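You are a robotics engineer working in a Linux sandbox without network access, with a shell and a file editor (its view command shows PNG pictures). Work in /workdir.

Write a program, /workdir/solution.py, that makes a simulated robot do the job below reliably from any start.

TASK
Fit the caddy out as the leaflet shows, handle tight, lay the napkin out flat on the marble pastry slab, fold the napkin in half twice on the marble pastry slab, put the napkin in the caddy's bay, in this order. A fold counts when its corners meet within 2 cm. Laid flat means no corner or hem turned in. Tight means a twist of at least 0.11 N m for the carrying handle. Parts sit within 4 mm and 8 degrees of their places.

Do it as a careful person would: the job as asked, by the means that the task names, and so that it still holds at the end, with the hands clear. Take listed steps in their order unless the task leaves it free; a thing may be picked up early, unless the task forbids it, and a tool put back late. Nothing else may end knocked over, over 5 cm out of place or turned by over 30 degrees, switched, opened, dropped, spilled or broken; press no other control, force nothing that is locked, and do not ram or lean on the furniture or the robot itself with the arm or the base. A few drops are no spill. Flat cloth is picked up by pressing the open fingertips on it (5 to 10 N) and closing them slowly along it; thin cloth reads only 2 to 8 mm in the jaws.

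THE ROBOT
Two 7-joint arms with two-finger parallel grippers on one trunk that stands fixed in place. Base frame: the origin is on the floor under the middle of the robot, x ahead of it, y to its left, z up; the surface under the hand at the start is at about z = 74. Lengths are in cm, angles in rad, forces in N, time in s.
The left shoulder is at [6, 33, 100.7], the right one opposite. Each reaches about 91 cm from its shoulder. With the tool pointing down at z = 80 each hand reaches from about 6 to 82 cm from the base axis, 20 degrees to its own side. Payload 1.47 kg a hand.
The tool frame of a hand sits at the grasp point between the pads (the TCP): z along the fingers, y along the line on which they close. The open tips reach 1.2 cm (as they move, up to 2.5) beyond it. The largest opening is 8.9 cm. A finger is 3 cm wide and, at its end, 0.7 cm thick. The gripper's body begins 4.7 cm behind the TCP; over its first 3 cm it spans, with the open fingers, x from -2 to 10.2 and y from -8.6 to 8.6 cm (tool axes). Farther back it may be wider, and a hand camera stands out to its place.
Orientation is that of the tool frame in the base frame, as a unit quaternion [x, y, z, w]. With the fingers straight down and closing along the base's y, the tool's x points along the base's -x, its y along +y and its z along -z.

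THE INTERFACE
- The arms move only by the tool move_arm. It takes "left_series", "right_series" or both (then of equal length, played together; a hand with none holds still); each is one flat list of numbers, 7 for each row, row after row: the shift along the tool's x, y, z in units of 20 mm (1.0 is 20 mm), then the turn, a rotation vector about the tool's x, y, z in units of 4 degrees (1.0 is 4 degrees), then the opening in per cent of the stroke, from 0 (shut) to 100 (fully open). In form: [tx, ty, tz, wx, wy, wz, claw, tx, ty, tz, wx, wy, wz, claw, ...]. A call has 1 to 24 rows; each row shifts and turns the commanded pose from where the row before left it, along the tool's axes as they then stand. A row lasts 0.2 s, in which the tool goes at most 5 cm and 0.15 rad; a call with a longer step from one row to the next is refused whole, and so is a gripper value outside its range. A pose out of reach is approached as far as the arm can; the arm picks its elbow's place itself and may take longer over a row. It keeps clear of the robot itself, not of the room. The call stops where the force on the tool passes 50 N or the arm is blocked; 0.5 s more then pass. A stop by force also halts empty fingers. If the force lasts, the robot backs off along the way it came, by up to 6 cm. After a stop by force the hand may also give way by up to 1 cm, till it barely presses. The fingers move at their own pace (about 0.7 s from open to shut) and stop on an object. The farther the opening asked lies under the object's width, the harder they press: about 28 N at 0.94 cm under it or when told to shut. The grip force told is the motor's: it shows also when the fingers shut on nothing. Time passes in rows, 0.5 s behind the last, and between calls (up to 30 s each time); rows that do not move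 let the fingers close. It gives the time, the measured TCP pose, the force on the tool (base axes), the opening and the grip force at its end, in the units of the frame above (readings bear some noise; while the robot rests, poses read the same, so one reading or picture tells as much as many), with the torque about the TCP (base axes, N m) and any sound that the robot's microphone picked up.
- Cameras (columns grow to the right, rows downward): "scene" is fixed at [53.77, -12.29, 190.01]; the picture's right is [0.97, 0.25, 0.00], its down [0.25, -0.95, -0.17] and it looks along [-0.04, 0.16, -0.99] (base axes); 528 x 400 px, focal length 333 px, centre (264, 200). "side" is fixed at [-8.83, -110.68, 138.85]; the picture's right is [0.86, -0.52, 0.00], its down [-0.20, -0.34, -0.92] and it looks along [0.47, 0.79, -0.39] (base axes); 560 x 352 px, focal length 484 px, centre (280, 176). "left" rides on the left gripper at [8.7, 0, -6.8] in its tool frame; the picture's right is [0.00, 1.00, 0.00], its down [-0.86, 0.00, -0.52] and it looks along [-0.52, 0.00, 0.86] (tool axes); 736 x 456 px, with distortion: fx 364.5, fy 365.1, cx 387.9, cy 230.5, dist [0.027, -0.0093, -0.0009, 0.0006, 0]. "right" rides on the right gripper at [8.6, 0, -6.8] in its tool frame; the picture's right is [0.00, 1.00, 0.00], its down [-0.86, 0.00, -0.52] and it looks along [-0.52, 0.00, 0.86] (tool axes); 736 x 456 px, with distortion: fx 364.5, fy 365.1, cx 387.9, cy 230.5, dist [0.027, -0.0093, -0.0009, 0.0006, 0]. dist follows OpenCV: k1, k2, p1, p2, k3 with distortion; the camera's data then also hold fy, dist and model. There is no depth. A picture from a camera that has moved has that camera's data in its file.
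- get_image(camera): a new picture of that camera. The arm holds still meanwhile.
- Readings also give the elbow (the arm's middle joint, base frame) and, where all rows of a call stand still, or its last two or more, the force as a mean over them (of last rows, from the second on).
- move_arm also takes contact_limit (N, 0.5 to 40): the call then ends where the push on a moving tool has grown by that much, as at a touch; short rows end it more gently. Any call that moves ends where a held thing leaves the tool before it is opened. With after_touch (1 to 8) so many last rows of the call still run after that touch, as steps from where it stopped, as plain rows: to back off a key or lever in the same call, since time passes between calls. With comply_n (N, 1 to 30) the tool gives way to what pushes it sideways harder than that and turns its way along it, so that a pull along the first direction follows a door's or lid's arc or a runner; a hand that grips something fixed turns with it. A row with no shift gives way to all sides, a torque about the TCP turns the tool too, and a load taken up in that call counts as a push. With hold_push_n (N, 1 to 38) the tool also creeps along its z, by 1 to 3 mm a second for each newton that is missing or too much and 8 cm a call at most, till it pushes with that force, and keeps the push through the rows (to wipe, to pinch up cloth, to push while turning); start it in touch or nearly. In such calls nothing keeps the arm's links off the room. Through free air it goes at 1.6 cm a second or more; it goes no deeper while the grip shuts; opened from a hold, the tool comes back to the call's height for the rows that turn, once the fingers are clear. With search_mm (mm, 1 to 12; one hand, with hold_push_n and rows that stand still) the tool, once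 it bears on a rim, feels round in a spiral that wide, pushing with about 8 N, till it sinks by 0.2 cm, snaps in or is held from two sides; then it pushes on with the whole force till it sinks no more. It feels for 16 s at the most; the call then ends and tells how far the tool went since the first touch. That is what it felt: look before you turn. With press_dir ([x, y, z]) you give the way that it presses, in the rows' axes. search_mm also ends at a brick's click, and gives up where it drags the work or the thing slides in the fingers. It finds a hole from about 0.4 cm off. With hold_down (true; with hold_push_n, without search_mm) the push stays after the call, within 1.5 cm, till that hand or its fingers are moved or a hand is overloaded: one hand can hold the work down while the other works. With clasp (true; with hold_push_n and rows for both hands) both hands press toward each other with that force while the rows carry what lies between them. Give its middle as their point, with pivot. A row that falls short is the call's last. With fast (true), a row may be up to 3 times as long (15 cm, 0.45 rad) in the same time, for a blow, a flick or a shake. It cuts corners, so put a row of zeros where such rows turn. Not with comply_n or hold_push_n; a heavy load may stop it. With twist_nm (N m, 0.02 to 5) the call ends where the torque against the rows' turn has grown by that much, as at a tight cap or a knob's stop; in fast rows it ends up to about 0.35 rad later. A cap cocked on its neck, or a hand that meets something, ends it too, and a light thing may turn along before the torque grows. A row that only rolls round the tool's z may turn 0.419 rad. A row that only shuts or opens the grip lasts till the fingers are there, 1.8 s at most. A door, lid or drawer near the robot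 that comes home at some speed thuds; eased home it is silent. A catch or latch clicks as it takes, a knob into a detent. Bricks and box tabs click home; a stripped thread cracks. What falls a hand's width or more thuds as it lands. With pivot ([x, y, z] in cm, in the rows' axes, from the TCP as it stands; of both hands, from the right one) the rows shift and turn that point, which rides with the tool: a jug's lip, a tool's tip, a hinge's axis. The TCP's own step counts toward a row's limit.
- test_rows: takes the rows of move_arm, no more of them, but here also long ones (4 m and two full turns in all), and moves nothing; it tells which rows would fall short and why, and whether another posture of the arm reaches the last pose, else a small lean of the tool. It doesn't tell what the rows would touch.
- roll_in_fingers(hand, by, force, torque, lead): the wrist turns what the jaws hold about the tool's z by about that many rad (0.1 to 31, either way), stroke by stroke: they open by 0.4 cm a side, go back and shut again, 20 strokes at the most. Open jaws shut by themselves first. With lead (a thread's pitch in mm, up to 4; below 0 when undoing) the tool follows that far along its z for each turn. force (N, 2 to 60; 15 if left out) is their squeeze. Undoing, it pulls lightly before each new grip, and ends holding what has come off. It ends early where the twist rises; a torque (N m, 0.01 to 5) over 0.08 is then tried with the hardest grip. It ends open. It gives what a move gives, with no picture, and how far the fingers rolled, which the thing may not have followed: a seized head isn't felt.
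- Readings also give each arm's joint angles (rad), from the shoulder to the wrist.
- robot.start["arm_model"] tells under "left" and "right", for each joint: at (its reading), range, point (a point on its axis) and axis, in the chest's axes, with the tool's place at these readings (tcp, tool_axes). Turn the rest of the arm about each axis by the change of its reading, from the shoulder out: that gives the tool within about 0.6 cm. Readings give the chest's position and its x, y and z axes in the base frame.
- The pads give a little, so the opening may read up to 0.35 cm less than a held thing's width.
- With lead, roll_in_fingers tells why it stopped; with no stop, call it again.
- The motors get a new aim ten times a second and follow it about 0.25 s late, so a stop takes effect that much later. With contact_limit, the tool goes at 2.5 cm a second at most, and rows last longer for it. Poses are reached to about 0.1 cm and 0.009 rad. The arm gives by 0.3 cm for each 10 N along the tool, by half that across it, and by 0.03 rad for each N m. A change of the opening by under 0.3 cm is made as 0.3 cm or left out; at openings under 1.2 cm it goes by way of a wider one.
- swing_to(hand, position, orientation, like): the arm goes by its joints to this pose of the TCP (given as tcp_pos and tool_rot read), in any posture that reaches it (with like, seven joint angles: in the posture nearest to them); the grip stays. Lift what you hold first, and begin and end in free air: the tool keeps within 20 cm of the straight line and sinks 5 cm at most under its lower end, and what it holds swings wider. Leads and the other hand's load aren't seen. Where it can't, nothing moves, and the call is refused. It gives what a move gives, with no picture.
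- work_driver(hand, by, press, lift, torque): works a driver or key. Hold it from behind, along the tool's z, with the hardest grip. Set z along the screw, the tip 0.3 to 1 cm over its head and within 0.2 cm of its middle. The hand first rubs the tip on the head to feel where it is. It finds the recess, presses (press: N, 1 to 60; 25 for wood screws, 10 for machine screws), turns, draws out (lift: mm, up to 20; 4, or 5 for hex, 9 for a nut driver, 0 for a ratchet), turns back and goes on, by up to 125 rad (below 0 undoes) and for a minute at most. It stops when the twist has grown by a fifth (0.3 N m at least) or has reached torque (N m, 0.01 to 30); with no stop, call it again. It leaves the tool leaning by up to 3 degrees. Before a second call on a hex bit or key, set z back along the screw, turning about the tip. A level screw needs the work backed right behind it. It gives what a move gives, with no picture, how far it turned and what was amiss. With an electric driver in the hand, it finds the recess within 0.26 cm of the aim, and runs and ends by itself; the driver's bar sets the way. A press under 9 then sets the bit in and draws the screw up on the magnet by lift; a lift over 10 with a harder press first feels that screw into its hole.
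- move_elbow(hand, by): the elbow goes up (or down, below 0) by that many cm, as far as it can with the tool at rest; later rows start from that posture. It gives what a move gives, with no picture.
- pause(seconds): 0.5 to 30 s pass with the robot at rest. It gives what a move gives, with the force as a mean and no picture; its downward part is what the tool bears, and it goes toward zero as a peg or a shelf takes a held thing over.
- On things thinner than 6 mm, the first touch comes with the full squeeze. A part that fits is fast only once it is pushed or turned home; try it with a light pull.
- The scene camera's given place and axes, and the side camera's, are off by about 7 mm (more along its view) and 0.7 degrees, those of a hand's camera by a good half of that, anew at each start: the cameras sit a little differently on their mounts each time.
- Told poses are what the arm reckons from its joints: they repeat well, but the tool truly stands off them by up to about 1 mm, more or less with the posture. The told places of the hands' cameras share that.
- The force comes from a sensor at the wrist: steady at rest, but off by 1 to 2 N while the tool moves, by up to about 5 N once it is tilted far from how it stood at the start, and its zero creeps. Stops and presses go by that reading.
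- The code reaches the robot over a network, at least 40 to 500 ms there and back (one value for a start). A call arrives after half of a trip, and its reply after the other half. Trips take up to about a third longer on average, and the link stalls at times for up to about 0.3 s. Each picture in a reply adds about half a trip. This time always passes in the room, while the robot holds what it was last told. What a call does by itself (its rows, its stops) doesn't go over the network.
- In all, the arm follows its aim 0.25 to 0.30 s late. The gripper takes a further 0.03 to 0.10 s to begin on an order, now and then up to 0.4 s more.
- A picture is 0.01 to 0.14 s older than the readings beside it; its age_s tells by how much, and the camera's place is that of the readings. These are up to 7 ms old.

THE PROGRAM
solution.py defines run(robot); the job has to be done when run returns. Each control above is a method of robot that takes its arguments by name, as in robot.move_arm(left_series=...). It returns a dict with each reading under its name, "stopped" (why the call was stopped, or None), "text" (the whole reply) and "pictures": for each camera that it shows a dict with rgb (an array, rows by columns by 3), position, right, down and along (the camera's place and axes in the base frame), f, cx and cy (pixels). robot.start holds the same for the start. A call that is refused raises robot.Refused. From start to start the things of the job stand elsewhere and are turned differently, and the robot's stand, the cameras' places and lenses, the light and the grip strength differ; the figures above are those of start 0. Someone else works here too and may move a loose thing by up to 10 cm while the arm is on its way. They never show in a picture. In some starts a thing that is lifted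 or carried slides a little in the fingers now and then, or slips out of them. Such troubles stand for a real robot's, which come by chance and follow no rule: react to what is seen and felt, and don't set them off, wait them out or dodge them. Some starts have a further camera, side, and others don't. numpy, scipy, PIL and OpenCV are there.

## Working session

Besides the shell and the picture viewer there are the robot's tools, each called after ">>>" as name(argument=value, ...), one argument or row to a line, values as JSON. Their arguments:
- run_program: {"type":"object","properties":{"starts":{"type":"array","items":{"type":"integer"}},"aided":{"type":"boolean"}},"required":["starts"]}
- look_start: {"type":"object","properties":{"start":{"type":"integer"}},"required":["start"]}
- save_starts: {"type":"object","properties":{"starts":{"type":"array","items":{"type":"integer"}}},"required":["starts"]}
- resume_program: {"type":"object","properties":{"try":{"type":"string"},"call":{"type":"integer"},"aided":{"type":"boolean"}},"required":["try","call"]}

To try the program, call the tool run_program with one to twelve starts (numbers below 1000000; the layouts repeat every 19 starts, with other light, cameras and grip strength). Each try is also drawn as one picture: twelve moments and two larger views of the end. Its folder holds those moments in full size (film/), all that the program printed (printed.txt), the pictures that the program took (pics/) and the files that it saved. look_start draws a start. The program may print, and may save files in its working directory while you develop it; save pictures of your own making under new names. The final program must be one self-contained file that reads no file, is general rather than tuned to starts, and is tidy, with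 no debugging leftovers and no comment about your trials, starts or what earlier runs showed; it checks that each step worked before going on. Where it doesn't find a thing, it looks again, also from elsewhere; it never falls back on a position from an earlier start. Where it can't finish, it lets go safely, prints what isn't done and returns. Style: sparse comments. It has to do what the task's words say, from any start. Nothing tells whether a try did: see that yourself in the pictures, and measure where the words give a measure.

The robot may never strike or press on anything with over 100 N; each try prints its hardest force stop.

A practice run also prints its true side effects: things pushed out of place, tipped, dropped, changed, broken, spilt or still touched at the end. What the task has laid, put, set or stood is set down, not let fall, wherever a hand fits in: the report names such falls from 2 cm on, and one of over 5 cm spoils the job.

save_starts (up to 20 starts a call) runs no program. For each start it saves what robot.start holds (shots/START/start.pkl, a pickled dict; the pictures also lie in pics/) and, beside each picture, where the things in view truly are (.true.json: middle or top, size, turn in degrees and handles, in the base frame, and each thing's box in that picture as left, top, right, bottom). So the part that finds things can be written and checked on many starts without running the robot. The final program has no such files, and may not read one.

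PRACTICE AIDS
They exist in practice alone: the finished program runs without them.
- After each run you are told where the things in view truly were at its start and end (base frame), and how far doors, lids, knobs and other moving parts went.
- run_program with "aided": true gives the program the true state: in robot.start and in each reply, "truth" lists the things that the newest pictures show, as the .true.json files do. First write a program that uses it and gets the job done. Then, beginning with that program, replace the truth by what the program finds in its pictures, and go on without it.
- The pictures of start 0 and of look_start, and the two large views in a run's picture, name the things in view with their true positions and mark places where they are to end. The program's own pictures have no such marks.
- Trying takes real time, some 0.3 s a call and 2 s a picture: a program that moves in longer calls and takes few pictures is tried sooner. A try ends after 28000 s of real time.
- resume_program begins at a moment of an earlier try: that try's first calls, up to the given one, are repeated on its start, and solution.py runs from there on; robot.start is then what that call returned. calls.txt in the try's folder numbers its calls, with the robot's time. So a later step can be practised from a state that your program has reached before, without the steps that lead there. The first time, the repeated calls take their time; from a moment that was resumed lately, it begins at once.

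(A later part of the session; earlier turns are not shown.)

```bash
cd /workdir; cat src/room.py; cat src/core.py
```

```text
# ---------------------------------------------------------------- room for the hands

# The hand behind its fingers as spheres (x, y, z, radius) in the tool's axes.
BODY = np.array([(0, 0, -6.7, 2.0), (0, 3.3, -6.7, 2.0), (0, -3.3, -6.7, 2.0), (0, 6.5, -6.8, 2.2),
                 (0, -6.5, -6.8, 2.2), (4.2, 0, -7.0, 2.3), (8.0, 1.6, -7.1, 2.5), (8.0, -1.6, -7.1, 2.5),
                 (6, 0, -12, 3.0), (0, 0, -12, 4.4), (0, 0, -18, 5.2), (0, 0, -25, 5.5)])
FOREARM, UPPER_ARM, LINKS = 35.1, 29.8, np.linspace(0, 1, 5)
ARM_RADII = np.concatenate([BODY[:, 3], np.full(len(LINKS), 6.0)])
WRIST_RANGE = 2.85
AMPLE = 3.0


def finger_shape(width):
    y, tip = width / 2, tip_length(width)
    one = np.array([(x, y + 0.38, tip - 0.4, 0.42) for x in (-1.1, 0, 1.1)]
                   + [(x, y + 0.6, tip - 1.7, 0.62) for x in (-0.9, 0.9)]
                   + [(x, y + 1.1, tip - 3.4, 1.1) for x in (-0.5, 0.5)] + [(0, y + 2.0, -3.4, 1.9)])
    return np.concatenate([one, one * (1, -1, 1, 1)])


SOLID_HAND = np.concatenate([finger_shape(width) for width in (STROKE, 6, 3, 0)])


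class Room:
    """Boxes with rounded sides that the hands keep clear of, and ways between them."""

    def __init__(self, rig):
        self.rig, self.boxes = rig, {}
        self.brink = Rect((0, -999), -np.pi / 2)

    def add(self, name, rect, top, radius=0.0):
        self.boxes[name] = rect, top, radius

    def distance(self, points, skip=()):
        nearest = np.full(points.shape[:-1], 99.0)
        for name, (rect, top, radius) in self.boxes.items():
            if name not in skip:
                beside = np.linalg.norm(np.maximum(abs(rect.local(points)) - rect.size / 2, 0), axis=-1)
                nearest = np.minimum(nearest, np.hypot(np.maximum(beside - radius, 0), np.maximum(points[..., 2] - top, 0)))
        return nearest

    def arm(self, hand, positions, axes):
        body = positions[:, None] + BODY[:, :3] @ axes.transpose(0, 2, 1)
        back = self.rig.shoulder[hand] - body[:, -1]
        wrist = body[:, -1] + 7.6 * unit(back - axes[..., 2] * (back * axes[..., 2]).sum(1, keepdims=True))
        span = np.linalg.norm(self.rig.shoulder[hand] - wrist, axis=1, keepdims=True)
        way, along = (self.rig.shoulder[hand] - wrist) / span, (span ** 2 + FOREARM ** 2 - UPPER_ARM ** 2) / (2 * span)
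        forearm = along * way + np.sqrt(np.maximum(FOREARM ** 2 - along ** 2, 0)) * unit(UP - way * way[:, 2:])
        return np.concatenate([body, wrist[:, None] + LINKS[:, None] * forearm[:, None]], 1)

    def margins(self, hand, positions, axes, front, skip=(), floor=None):
        """The least room left in each pose by the arm and by the spheres at its front."""
        arm, ahead = self.arm(hand, positions, axes), positions[:, None] + front[:, :3] @ axes.transpose(0, 2, 1)
        beside, above = self.brink.local(arm)[..., 0], arm[..., 2] - max(self.rig.table, floor or 0)
        room = [4 * self.rig.slack(hand, positions, axes),
                (self.distance(np.concatenate([arm, ahead], 1), skip) - np.append(ARM_RADII, front[:, 3])).min(1),
                (np.hypot(np.maximum(beside, 0), np.maximum(above, 0)) - ARM_RADII).min(1)]
        if floor:
            room.append((ahead[..., 2] - front[:, 3]).min(1) - floor + 0.4)
        return np.min(room, axis=0)

    def travel(self, hand, goal, front, floor, skip=(), grip=None, wanted=2.0):
        """Takes a hand to a pose by the lowest way that leaves the wanted room."""
        rig = self.rig
        start, ways = rig.pose(hand), []
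        other = self.arm(OTHER[hand], *(part[None] for part in rig.pose(OTHER[hand])))[0]
        lowest = min((p + front[:, :3] @ axes.T)[:, 2].min() - p[2] for p, axes in (start, goal)) - front[:, 3].min()
        pose_at = rig.leg(hand, start, goal, rig.wrist(hand), 1)[1]
        aside = at(across(unit((goal[0] - start[0])[:2])), 0)
        options = lattice((0, 1.5, 3, 5, 8, 12, 17, 26), (0, -6, 6, -12, 12), (0.5, 1, 0))
        for lift, detour, turned in sorted(options, key=lambda option: abs(option) @ (1, 0.15, 0)):
            first, last = (rig.in_reach(hand, at(p, max(p[2], floor + 0.7 - lowest + lift)), axes) for p, axes in (start, goal))
            middle = rig.in_reach(hand, (first[0] + last[0]) / 2 + detour * aside, pose_at(turned)[1])
            way = [first, (*middle, grip), last, goal]
            trace = rig.trace([{hand: stop} for stop in way], 1.5)[hand]
            positions, axes = (np.array(column) for column in list(zip(*trace))[:2])
            level = np.linalg.norm(positions[:, None, :2] - [start[0][:2], goal[0][:2]], axis=-1).min(1) > 1.0
            level |= np.array([min(norm(r - start[1]), norm(r - goal[1])) > 0.2 for r in axes])
            apart = np.linalg.norm(self.arm(hand, positions, axes)[:, :, None] - other, axis=-1) - ARM_RADII[:, None] - ARM_RADII
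            margin = np.minimum(self.margins(hand, positions, axes, front, skip), apart.min((1, 2)))[level].min(initial=AMPLE)
            ways.append((margin - 0.002 * len(ways), way))
            if margin > wanted:
                break
        rig.go(hand, *max(ways, key=lambda way: way[0])[1])

    def reach(self, hand, goal, grip=None):
        self.travel(hand, goal, SOLID_HAND, self.rig.table + 9, grip=grip)

    def park(self, hand):
        """Takes a hand out of the way, after the other one if that blocks it."""
        rig, other = self.rig, OTHER[hand]
        if norm(rig.pose(hand)[0] - rig.parked(hand)[0]) < 1:
            return
        for mover in (hand, other, hand):
            with suppress(Halted):
                self.reach(mover, rig.parked(mover), 100)
                if mover == hand:
                    return
        self.unwind(hand)

    def unwind(self, hand):
        """Parks a hand by the arm's joints, with the elbow over the line from the shoulder to the hand."""
        rig, (position, axes) = self.rig, self.rig.parked(hand)
        with suppress(Halted):
            rig.go(hand, rig.above(hand, 44))
        log(rig, 'UNWIND', hand, np.round(rig.state[hand + "_joint angles"], 1))
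        rig.call("swing_to", hand=hand, position=at(position, rig.table + 44).tolist(),
                 orientation=Rotation.from_matrix(axes).as_quat().tolist(),
                 like=[float(rig.yaw[hand] * rig.outward(hand, position)), -0.3, 0.0, 2.1, 0.0, 1.5, 0.0])
        log(rig, ' unwound', hand, np.round(rig.state[hand + "_joint angles"], 1))
        rig.go(hand, (position, axes))

    def wound(self, hand, limit):
        """Whether the arm's elbow has wandered this far to the side, or its wrist has flipped."""
        joints = self.rig.state[hand + "_joint angles"]
        return abs(joints[2]) > limit or joints[5] < -0.2

    def straighten(self, hand):
        if self.wound(hand, 1.2):
            self.park(hand)
            if self.wound(hand, 1.0):
                with suppress(Halted):
                    self.unwind(hand)

    def view(self, hand, spot, height, offset):
        try:
            self.reach(hand, self.rig.over(hand, spot, height, offset), 100)
        except Halted:
            self.park(hand)
            self.straighten(hand)
            self.reach(hand, self.rig.over(hand, spot, height, offset), 100)
        return self.rig.look(hand)

    def postures(self, grips, leans, front, stiffness):
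        """For hands given as (fingertips, heading, wrist) the best of their (lean, toward): score and axes."""
        options = []
        for hand, (tips, heading, wrist) in grips.items():
            choices = np.array(leans(hand, tips, heading))
            axes = tool(heading, choices[:, 0], choices[:, 1])
            positions = tips - TIP * axes[..., 2]
            most = min(AMPLE, 10 * (WRIST_RANGE - abs(wrist)), (norm((tips - self.rig.shoulder[hand])[:2]) - 19) / 2)
            margin = np.minimum(self.margins(hand, positions, axes, front), most)
            options.append((margin, choices[:, 0] ** 2 - choices[:, 0].min() ** 2, axes, self.arm(hand, positions, axes)))
        score, cost = options[0][:2]
        if len(options) == 2:
            (margin0, cost0, _, arm0), (margin1, cost1, _, arm1) = options
            apart = np.linalg.norm(arm0[:, None, :, None] - arm1[None, :, None], axis=-1)
            apart = (apart - ARM_RADII[:, None] - ARM_RADII).min((2, 3))
            score, cost = np.minimum(np.minimum.outer(margin0, margin1), apart - 1.0), np.add.outer(cost0, cost1)
        score = np.minimum(score, score / (1 + stiffness * cost))
        best = np.unravel_index(np.argmax(score - 2 * cost), score.shape)
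        return float(score[best]), {hand: option[2][i] for hand, option, i in zip(grips, options, best)}


def calibrate(rig, hand, spot):
    """Finds how a camera sits on its mount, with bare marble behind the fingers."""
    for heading in rig.outward(hand, spot) + np.array([0.0, 0.5]):
        views = []
        for height in (21, 14):
            position = at(spot + 0.25 * height * ray(heading), rig.table + height)
            rig.go(hand, (*rig.in_reach(hand, position, tool(heading, 0.4)), 100))
            views.append(rig.look(hand))
        rig.mount[hand] = fit_mount(views)
        if rig.mount[hand] is not None:
            return


def survey(rig, room):
    """Finds the slab, the leaflet and the table's height, and calibrates the cameras on the way."""
    for shift in ((0, 0), (10, 0), (0, 12), (0, -12)):
        spots = {hand: rig.shoulder[hand][:2] * (1, 0.75) + (43, 0) + shift for hand in HANDS}
        rig.move([{hand: rig.above(hand, 34, 100) for hand in HANDS},
                  {hand: rig.over(hand, spots[hand], 52, (-10, 0)) for hand in HANDS}])
        views = [rig.look(camera) for camera in ("left", "right", "scene")]
        slab, bare = find_slab(views, rig.table)
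        if slab:
            break
    else:
        raise Failed("the marble slab was not found")
    rig.move([{hand: rig.over(hand, spots[hand] * (1, 0.6) + (27, 10), 44, (-36, spots[hand][1] / 2)) for hand in HANDS}])
    views += [rig.look(hand) for hand in HANDS]
    rig.move([{hand: rig.parked(hand) for hand in HANDS}])
    for hand in HANDS:
        calibrate(rig, hand, bare)
        if hand == "right":
            rig.go(hand, (at(bare, rig.table + 5), tool(rig.outward(hand, bare))))
            if rig.go(hand, (at(bare, rig.table - 1), None), step=0.4, contact_limit=2):
                rig.call("pause", seconds=0.5)
                rig.table = rig.pose(hand)[0][2] - tip_length(rig.width(hand)) + 0.03 * rig.force(hand)[2]
        rig.go(hand, rig.above(hand, 16), rig.parked(hand))
    for view in views:
        view.correct(np.zeros(6) if rig.mount.get(view.hand) is None else rig.mount[view.hand])
    slab = refine_slab([view for view in views if view.hand], slab, rig.table)
    for view in views:
        white = marble_white(view, slab, rig.table)
        view.white = rig.white.setdefault(view.hand or "scene", np.array([215.0, 205, 190]) if white is None else white)
    room.brink = Rect(slab.world((0, -SLAB[1] / 2 - RIM)), slab.angle - np.pi / 2)
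    leaflet = find_leaflet(views, slab, rig.table)
    log(rig, 'survey', slab.centre, slab.angle, rig.table, 'leaf', leaflet and (leaflet.centre, np.degrees(leaflet.angle)), find_leaflet.info, rig.mount, rig.white)
    if leaflet is None:
        raise Failed("the leaflet was not found")
    for level in range(1, 5):
        room.add(f"leaflet {level}", Rect(leaflet.centre, leaflet.angle, (LEAFLET[0] * (1.25 - level / 4), LEAFLET[1])),
                 rig.table + LEAFLET_HEIGHT * level / 4, 0.3)
    return slab, views
"""Fits out the table caddy, then lays out, folds and stows the napkin."""
import copy
import itertools
import math
from contextlib import suppress
from functools import cached_property

import cv2
import numpy as np
from scipy import ndimage
from scipy.optimize import least_squares
from scipy.spatial.transform import Rotation

HANDS = ("left", "right")
OTHER = {"left": "right", "right": "left"}
UP = np.array([0.0, 0.0, 1.0])
STROKE = 8.9
TIP, FINGER = 2.45, 1.5
CAMERA = np.array([8.7, 0, -6.8])


class Failed(Exception):
    """A step that cannot be done."""


class Halted(Exception):
    """A move that ended before its goal."""


class Slipped(Halted):
    """A move that ended because a held thing left the fingers."""


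class Short(Halted):
    """A move that ended where an arm could reach no farther."""


# ---------------------------------------------------------------- geometry

def unit(v):
    v = np.asarray(v, float)
    return v / (np.linalg.norm(v, axis=-1, keepdims=True) + 1e-12)


def norm(v):
    return float(np.linalg.norm(v))


def wrap(angle):
    return (angle + np.pi) % (2 * np.pi) - np.pi


def ray(angle):
    return np.array([math.cos(angle), math.sin(angle)])


def bearing(v):
    return math.atan2(v[1], v[0])


def across(v):
    return np.array([-v[1], v[0]])


def at(xy, z):
    xy = np.asarray(xy, float)[..., :2]
    return np.concatenate([xy, np.broadcast_to(z, xy.shape[:-1])[..., None]], -1)


def ramp(value, zero, one):
    return np.clip((value - zero) / (one - zero), 0, 1)


def turn(rotvec):
    return Rotation.from_rotvec(rotvec).as_matrix()


def rotvec(matrix):
    return Rotation.from_matrix(matrix).as_rotvec()


def swing(start, end):
    """The rotation vector of the shortest turn from one direction to another."""
    normal = np.cross(start, end)
    return unit(normal) * math.atan2(norm(normal), np.dot(start, end))


def tool(heading, lean=0.0, toward=None):
    """Tool axes with the camera's side at `heading` and the fingers leaning toward `toward`."""
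    c, s = ray(heading)
    toward = heading if toward is None else toward
    tilt = np.stack([lean * np.sin(toward), -lean * np.cos(toward), 0 * lean], -1)
    return turn(tilt) @ np.array([[c, s, 0], [s, -c, 0], [0, 0, -1.0]])


def split(axes):
    """Tool axes as (swing away from straight down, heading)."""
    tilt = swing(-UP, axes[:, 2])
    return tilt, bearing(turn(-tilt) @ axes[:, 0])


def aimed(eye, target, heading):
    """The pose at which the hand's camera stands at `eye` and has `target` in the clear part of its picture."""
    axes = tool(heading)
    axes = turn(swing(axes @ (-0.36, 0, 0.93), target - eye)) @ axes
    return eye - axes @ CAMERA, axes


def tip_length(width):
    return float(np.interp(width, [0, 1.7, 3.5, 5.3, 7.1, 8.9], [2.45, 2.52, 2.44, 2.25, 1.83, 1.22]))


def lattice(*axes):
    return np.stack(np.meshgrid(*axes, indexing="ij"), -1).reshape(-1, len(axes)).astype(float)


class Rect:
    def __init__(self, centre, angle, size=(0, 0)):
        self.centre, self.angle, self.size = np.asarray(centre, float)[:2], angle, np.asarray(size, float)
        self.axes = np.array([ray(angle), across(ray(angle))])

    def local(self, xy):
        return (np.asarray(xy, float)[..., :2] - self.centre) @ self.axes.T

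    def world(self, local):
        return self.centre + np.asarray(local, float)[..., :2] @ self.axes

    def margin(self, xy):
        """How far inside the rectangle; below zero outside."""
< truncated lines 335-352 >
... pose=None, width=None, mount=None, white=None):
        self.rgb = np.asarray(picture["rgb"])
        self.hand, self.pose, self.width, self.white = hand, pose, width, white
        axes = np.array([picture["right"], picture["down"], picture["along"]], float).T
        self.told = (np.array(picture["position"], float), Rotation.from_matrix(axes).as_matrix())
        self.focal = np.array([picture["f"], picture.get("fy", picture["f"])], float)
        self.centre = np.array([picture["cx"], picture["cy"]], float) - 0.5
        self.dist = np.array(picture.get("dist", np.zeros(5)), float)
        self.correct(np.zeros(6) if mount is None else mount)
        self.clear = np.ones(self.rgb.shape[:2], np.float32)
        if pose is not None:
            half, tip = width / 2, tip_length(width) + 0.3
            for side in (-1, 1):
                corners = [(x, side * y, z) for x in (-1.8, 1.8)
                           for y, z in ((half - 0.2, tip), (half + 1.2, tip), (half - 0.2, -4.7),
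                                        (half + 2.4, tip - 4.2), (half + 4.4, -4.7))]
                self.hide(pose[0] + np.array(corners) @ pose[1].T)

    def correct(self, mount):
        origin, axes = self.told
        self.origin, self.axes = origin + axes @ mount[:3], axes @ turn(mount[3:])
        return self

    def hide(self, points):
        cv2.fillConvexPoly(self.clear, cv2.convexHull(self.project(points).round().astype(np.int32)), 0)

    def without(self, hulls):
        """The same picture with these bodies masked."""
        view = copy.copy(self)
        view.clear = self.clear.copy()
        for points in hulls:
            if ((points - self.origin) @ self.axes[:, 2]).min() > 1:
                view.hide(points)
        return view

    def _distort(self, x, y):
        k1, k2, p1, p2, k3 = self.dist
        x, y = np.clip(x, -9, 9), np.clip(y, -9, 9)
        r2 = np.minimum(x * x + y * y, 2.5)
        gain = 1 + r2 * (k1 + r2 * (k2 + r2 * k3))
        return (x * gain + 2 * p1 * x * y + p2 * (r2 + 2 * x * x),
                y * gain + p1 * (r2 + 2 * y * y) + 2 * p2 * x * y)

    def project(self, points):
        local = (np.asarray(points, float) - self.origin) @ self.axes
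        depth = np.maximum(local[..., 2], 1e-3)
        x, y = self._distort(local[..., 0] / depth, local[..., 1] / depth)
        return np.stack([x, y], -1) * self.focal + self.centre

    def sample(self, image, points):
        return pixel_values(image, self.project(points))

    def sees(self, points):
        return self.sample(self.clear, points) > 0.99

    @cached_property
    def soft(self):
        return cv2.GaussianBlur(self.rgb.astype(np.float32), (0, 0), 0.8) + 4

    @cached_property
    def paints(self):
        """How much each pixel looks like each of the things' surfaces, from 0 to 1."""
        red, light, blue = np.moveaxis(np.log(self.soft / np.float32(self.white)), -1, 0)
        red, blue = red - light, blue - light
        walnut = ramp(red + 0.6 * blue, 0.09, 0.16) * ramp(light, -0.45, -0.7)
        return {"silver": ramp(blue, -0.2, -0.08) * ramp(red, 0.14, 0.07) * ramp(light, -1.3, -0.9),
                "cream": ramp(light, -0.95, -0.65) * ramp(blue, -0.48, -0.33),
                "black": ramp(light, -0.85, -1.25) * (1 - walnut * ramp(blue, -0.35, -0.25)),
                "green": ramp(red + 0.38 * blue, -0.04, -0.12) * ramp(red, 0.17, 0.1),
                "yellow": ramp(blue, -0.42, -0.62) * ramp(red, 0.07, 0.13) * ramp(red + 0.4 * blue, 0.05, 0.0),
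                "walnut": walnut, "dark": ramp(light, -0.6, -1.0)}


class Grid:
    """A level map: rows run along x, columns along y."""

    def __init__(self, centre, half, step, z):
        self.step, self.z = step, z
        self.corner = np.asarray(centre[:2], float) - half
        self.shape = tuple(int(round(n)) + 1 for n in 2 * np.broadcast_to(half, 2) / step)
        self.xy = self.place(np.moveaxis(np.indices(self.shape), 0, -1))
        self.points = at(self.xy, z)

    def place(self, cells):
        return self.corner + np.asarray(cells, float) * self.step

    def cell(self, xy):
        return (np.asarray(xy, float)[..., :2] - self.corner) / self.step

    def read(self, image, xy):
        return pixel_values(image.astype(np.float32), self.cell(xy)[..., ::-1])


def fit_edges(views, curves, spread, reaches=(6, 3.5, 2.5)):
    """Shifts a model onto the edges in the pictures; gives the shift and the share of edges found in place.

    curves(view, shift) gives the edge points in sight as a function of the shift, and their directions.
    Each picture may also be off by about a pixel as a whole.
    """
    count, spread = len(spread), np.array(spread, float)
    x = np.zeros(count + 2 * len(views))
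    for reach in reaches:
        steps, slopes, gaps, weights, total = np.arange(-reach, reach + 0.1, 0.5), [], [], [], 0
        for index, view in enumerate(views):
            points, ways = curves(view, x[:count] * spread)
            pixels = view.project(points(x[:count] * spread))
            normals = unit(view.project(points(x[:count] * spread) + 0.01 * ways) - pixels)[:, ::-1] * (-1, 1)
            slope, own = np.zeros((len(pixels), len(x))), slice(count + 2 * index, count + 2 * index + 2)
            for i, nudge in enumerate(0.01 * np.eye(count)):
                slope[:, i] = 100 * ((view.project(points((x[:count] + nudge) * spread)) - pixels) * normals).sum(1)
            slope[:, own] = 0.6 * normals
            probes = (pixels + 0.6 * x[own])[:, None] + steps[:, None] * normals[:, None]
            ahead, behind = (pixel_values(view.soft, probes + side * normals[:, None]) for side in (1, -1))
            change = (ahead - behind) / (ahead + behind + 1).mean(1, keepdims=True)
            change = 2 * np.linalg.norm(2 * change - change[..., 1:2] * (1.6, 1.3, 1.6), axis=-1)
            peak = np.argmax(change * np.exp(-0.7 * (steps / reach) ** 2), 1)
            strength = change[np.arange(len(peak)), peak]
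            near = np.maximum(change - 0.7 * strength[:, None], 0) * (abs(steps - steps[peak, None]) < 2.1) + 1e-9
            seen = pixel_values(view.clear, probes).min(1) > 0.99
            slopes.append(slope)
            gaps.append(near @ steps / near.sum(1) + slope @ x)
            weights.append(seen * ramp(strength, 0.05, 0.14))
            total += seen.sum()
        slopes, gaps, weights = map(np.concatenate, (slopes, gaps, weights))
        for _ in range(8):
            misfit = slopes @ x - gaps
            trust = 0.5 * weights / (1 + (misfit / (0.25 * reach)) ** 2)
            x = np.linalg.solve(slopes.T * trust @ slopes + np.eye(len(x)), slopes.T * trust @ gaps)
    return x[:count] * spread, float(weights @ ramp(abs(misfit), 1.6, 0.8) / max(total, 20))


# ---------------------------------------------------------------- robot

class Rig:
    """The two arms and their cameras, addressed by poses in the base frame."""

    def __init__(self, robot):
        self.robot, self.state = robot, robot.start
        self.grip = dict.fromkeys(HANDS, 100.0)
        self.mount, self.white = {}, {}
        chest = np.array(robot.start["chest position"], float)
        model = robot.start["arm_model"]
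        self.shoulder = {hand: chest + model[hand]["point"][0] for hand in HANDS}
        self.sense = {hand: -np.sign(np.dot(model[hand]["axis"][6], model[hand]["tool_axes"][2]))
                      for hand in HANDS}
        self.yaw = {hand: np.sign(model[hand]["axis"][0][2]) for hand in HANDS}
        self.table = 74.0

    def pose(self, hand):
        return (np.array(self.state[hand + "_tcp_pos"], float),
                Rotation.from_quat(self.state[hand + "_tool_rot"]).as_matrix())

    def width(self, hand):
        return float(self.state[hand + "_gripper_width"])

    def force(self, hand):
        return np.array(self.state.get(hand + "_mean force", self.state[hand + "_ft_force"]), float)

    def outward(self, hand, point):
        return bearing(np.asarray(point)[:2] - self.shoulder[hand][:2])

    def wrist(self, hand):
        """How far the camera's side is turned from pointing away from the shoulder."""
        position, axes = self.pose(hand)
        joint = self.sense[hand] * self.state[hand + "_joint angles"][6]
        return joint + wrap(split(axes)[1] - self.outward(hand, position) - joint)

    def slack(self, hand, position, axes):
        """How much farther the arm could stretch, or fold, at this pose."""
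        arm = position - 24.7 * axes[..., 2] - self.shoulder[hand]
        along = (arm * axes[..., 2]).sum(-1)
        stretch = np.hypot(along, np.sqrt((arm * arm).sum(-1) - along ** 2) - 7.6)
        return np.min([64.4 - stretch, np.linalg.norm(arm[..., :2], axis=-1) - 20.0, position[..., 0] - 21.0], axis=0)

    def in_reach(self, hand, position, axes):
        """The nearest pose toward or away from the shoulder that the arm reaches."""
        shifts = np.arange(-40, 40, 0.5)
        positions = position + np.outer(shifts, at(ray(self.outward(hand, position)), 0))
        return positions[np.argmax(np.minimum(self.slack(hand, positions, axes), 0.6) - 0.01 * abs(shifts))], axes

    def call(self, name, **arguments):
        try:
            self.state = getattr(self.robot, name)(**arguments)
        except self.robot.Refused as refusal:
            raise Halted(str(refusal)) from refusal
        return self.state["stopped"]

    def look(self, camera):
        hand = ()
        if camera in HANDS:
            self.call("pause", seconds=0.5)
            hand = camera, self.pose(camera), self.width(camera), self.mount.get(camera)
        return View(self.picture(camera), *hand, white=self.white.get(camera))

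    def picture(self, camera):
        return self.robot.get_image(camera=camera)["pictures"][camera]

    def leg(self, hand, start, end, wrist, step):
        """The poses between two poses, turning the way that the wrist can."""
        (p0, r0), (p1, r1) = start, end
        (swing0, heading0), (swing1, heading1) = split(r0), split(r1)
        spin = wrap(heading1 - heading0)
        after = wrist + spin - wrap(self.outward(hand, p1) - self.outward(hand, p0))
        if abs(after) > max(np.pi, abs(wrist)) and abs(spin) > 0.15:
            spin, after = spin - math.copysign(2 * np.pi, after), after - math.copysign(2 * np.pi, after)
        tilt = norm(swing1 - swing0)
        turning = math.hypot(spin, tilt) + 0.3 * min(abs(spin), tilt)
        count = max(norm(p1 - p0) / step, turning / 0.145, 1)

        def pose_at(t):
            return p0 + t * (p1 - p0), turn(swing0 + t * (swing1 - swing0)) @ tool(heading0 + t * spin)

        return math.ceil(count - 1e-6), pose_at, after

    def trace(self, stations, step=4.5):
        """Each hand's (position, axes, grip) row by row, through stations that give hands such a triple.

        None keeps a value; a station may also give its own "step" and a least number of "rows".
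        """
        hands = [hand for hand in HANDS if any(hand in station for station in stations)]
        trace = {hand: [(*self.pose(hand), self.grip[hand])] for hand in hands}
        wrist = {hand: self.wrist(hand) for hand in hands}
        for station in stations:
            legs = {}
            for hand in hands:
                given = tuple(station.get(hand, ())) + (None,) * 3
                position, axes, grip = (old if new is None else new for old, new in zip(trace[hand][-1], given))
                rows, pose_at, wrist[hand] = self.leg(hand, trace[hand][-1][:2], (position, axes), wrist[hand],
                                                      station.get("step", step))
                legs[hand] = rows, pose_at, float(np.clip(grip, 0, 100))
            count = max(max(rows for rows, _, _ in legs.values()), station.get("rows", 1))
            for hand, (_, pose_at, grip) in legs.items():
                trace[hand] += [(*pose_at((i + 1) / count), grip) for i in range(count)]
        return trace

    def play(self, rows, **options):
        """Runs rows for one hand or both; tells whether they ended at a touch that was asked for."""
        total = len(next(iter(rows.values())))
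        size = math.ceil(total / math.ceil(total / 24))
        for first in range(0, total, size):
            parts = {hand: part[first:first + size] for hand, part in rows.items()}
            self.grip.update({hand: part[-1][6] for hand, part in parts.items()})
            stopped = self.call("move_arm", **options, **{hand + "_series": [float(v) for row in part for v in row]
                                                          for hand, part in parts.items()})
            if stopped and "left the tool" in stopped:
                raise Slipped(stopped)
            if stopped and ("passed its limit" in stopped or "blocked" in stopped):
                raise Halted(stopped)
            if stopped or "out of reach" in self.state["text"]:
                return bool(stopped)
        return False

    @staticmethod
    def rows(trace):
        return [[*(r0.T @ (p1 - p0) / 2), *(np.degrees(rotvec(r0.T @ r1)) / 4), grip]
                for (p0, r0, _), (p1, r1, grip) in zip(trace, trace[1:])]

    def possible(self, stations):
        """Asks the robot whether its arms could follow the stations."""
        series = {}
        for hand, trace in self.trace(stations).items():
            picks = np.unique(np.linspace(0, len(trace) - 1, 25).round().astype(int))
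            series[hand + "_series"] = np.ravel(self.rows([trace[i] for i in picks])).tolist()
        try:
            return "fall short" not in self.robot.test_rows(**series)["text"]
        except self.robot.Refused:
            return True

    def move(self, stations, step=4.5, **options):
        traces = self.trace(stations, step)
        touched = self.play({hand: self.rows(trace) for hand, trace in traces.items()}, **options)
        if not options and any(norm(self.pose(hand)[0] - trace[-1][0]) > 1.5 for hand, trace in traces.items()):
            raise Short("a pose is out of reach")
        return touched

    def go(self, hand, *stops, step=4.5, **options):
        return self.move([{hand: stop} for stop in stops], step, **options)

    def above(self, hand, height, grip=None):
        """The hand's pose, raised if it is lower than this over the table."""
        position, axes = self.pose(hand)
        return *self.in_reach(hand, at(position, max(position[2], self.table + height)), axes), grip

    def over(self, hand, spot, height, offset=(0, 0)):
        """The pose for a picture of a spot on the table."""
        eye = at(np.add(spot[:2], offset), self.table + height)
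        return self.in_reach(hand, *aimed(eye, at(spot, self.table), self.outward(hand, spot)))

    def parked(self, hand):
        side = np.sign(self.shoulder[hand][1])
        return at(self.shoulder[hand][:2] + [34, 10 * side], self.table + 34), tool(0.3 * side, 0.25)
```

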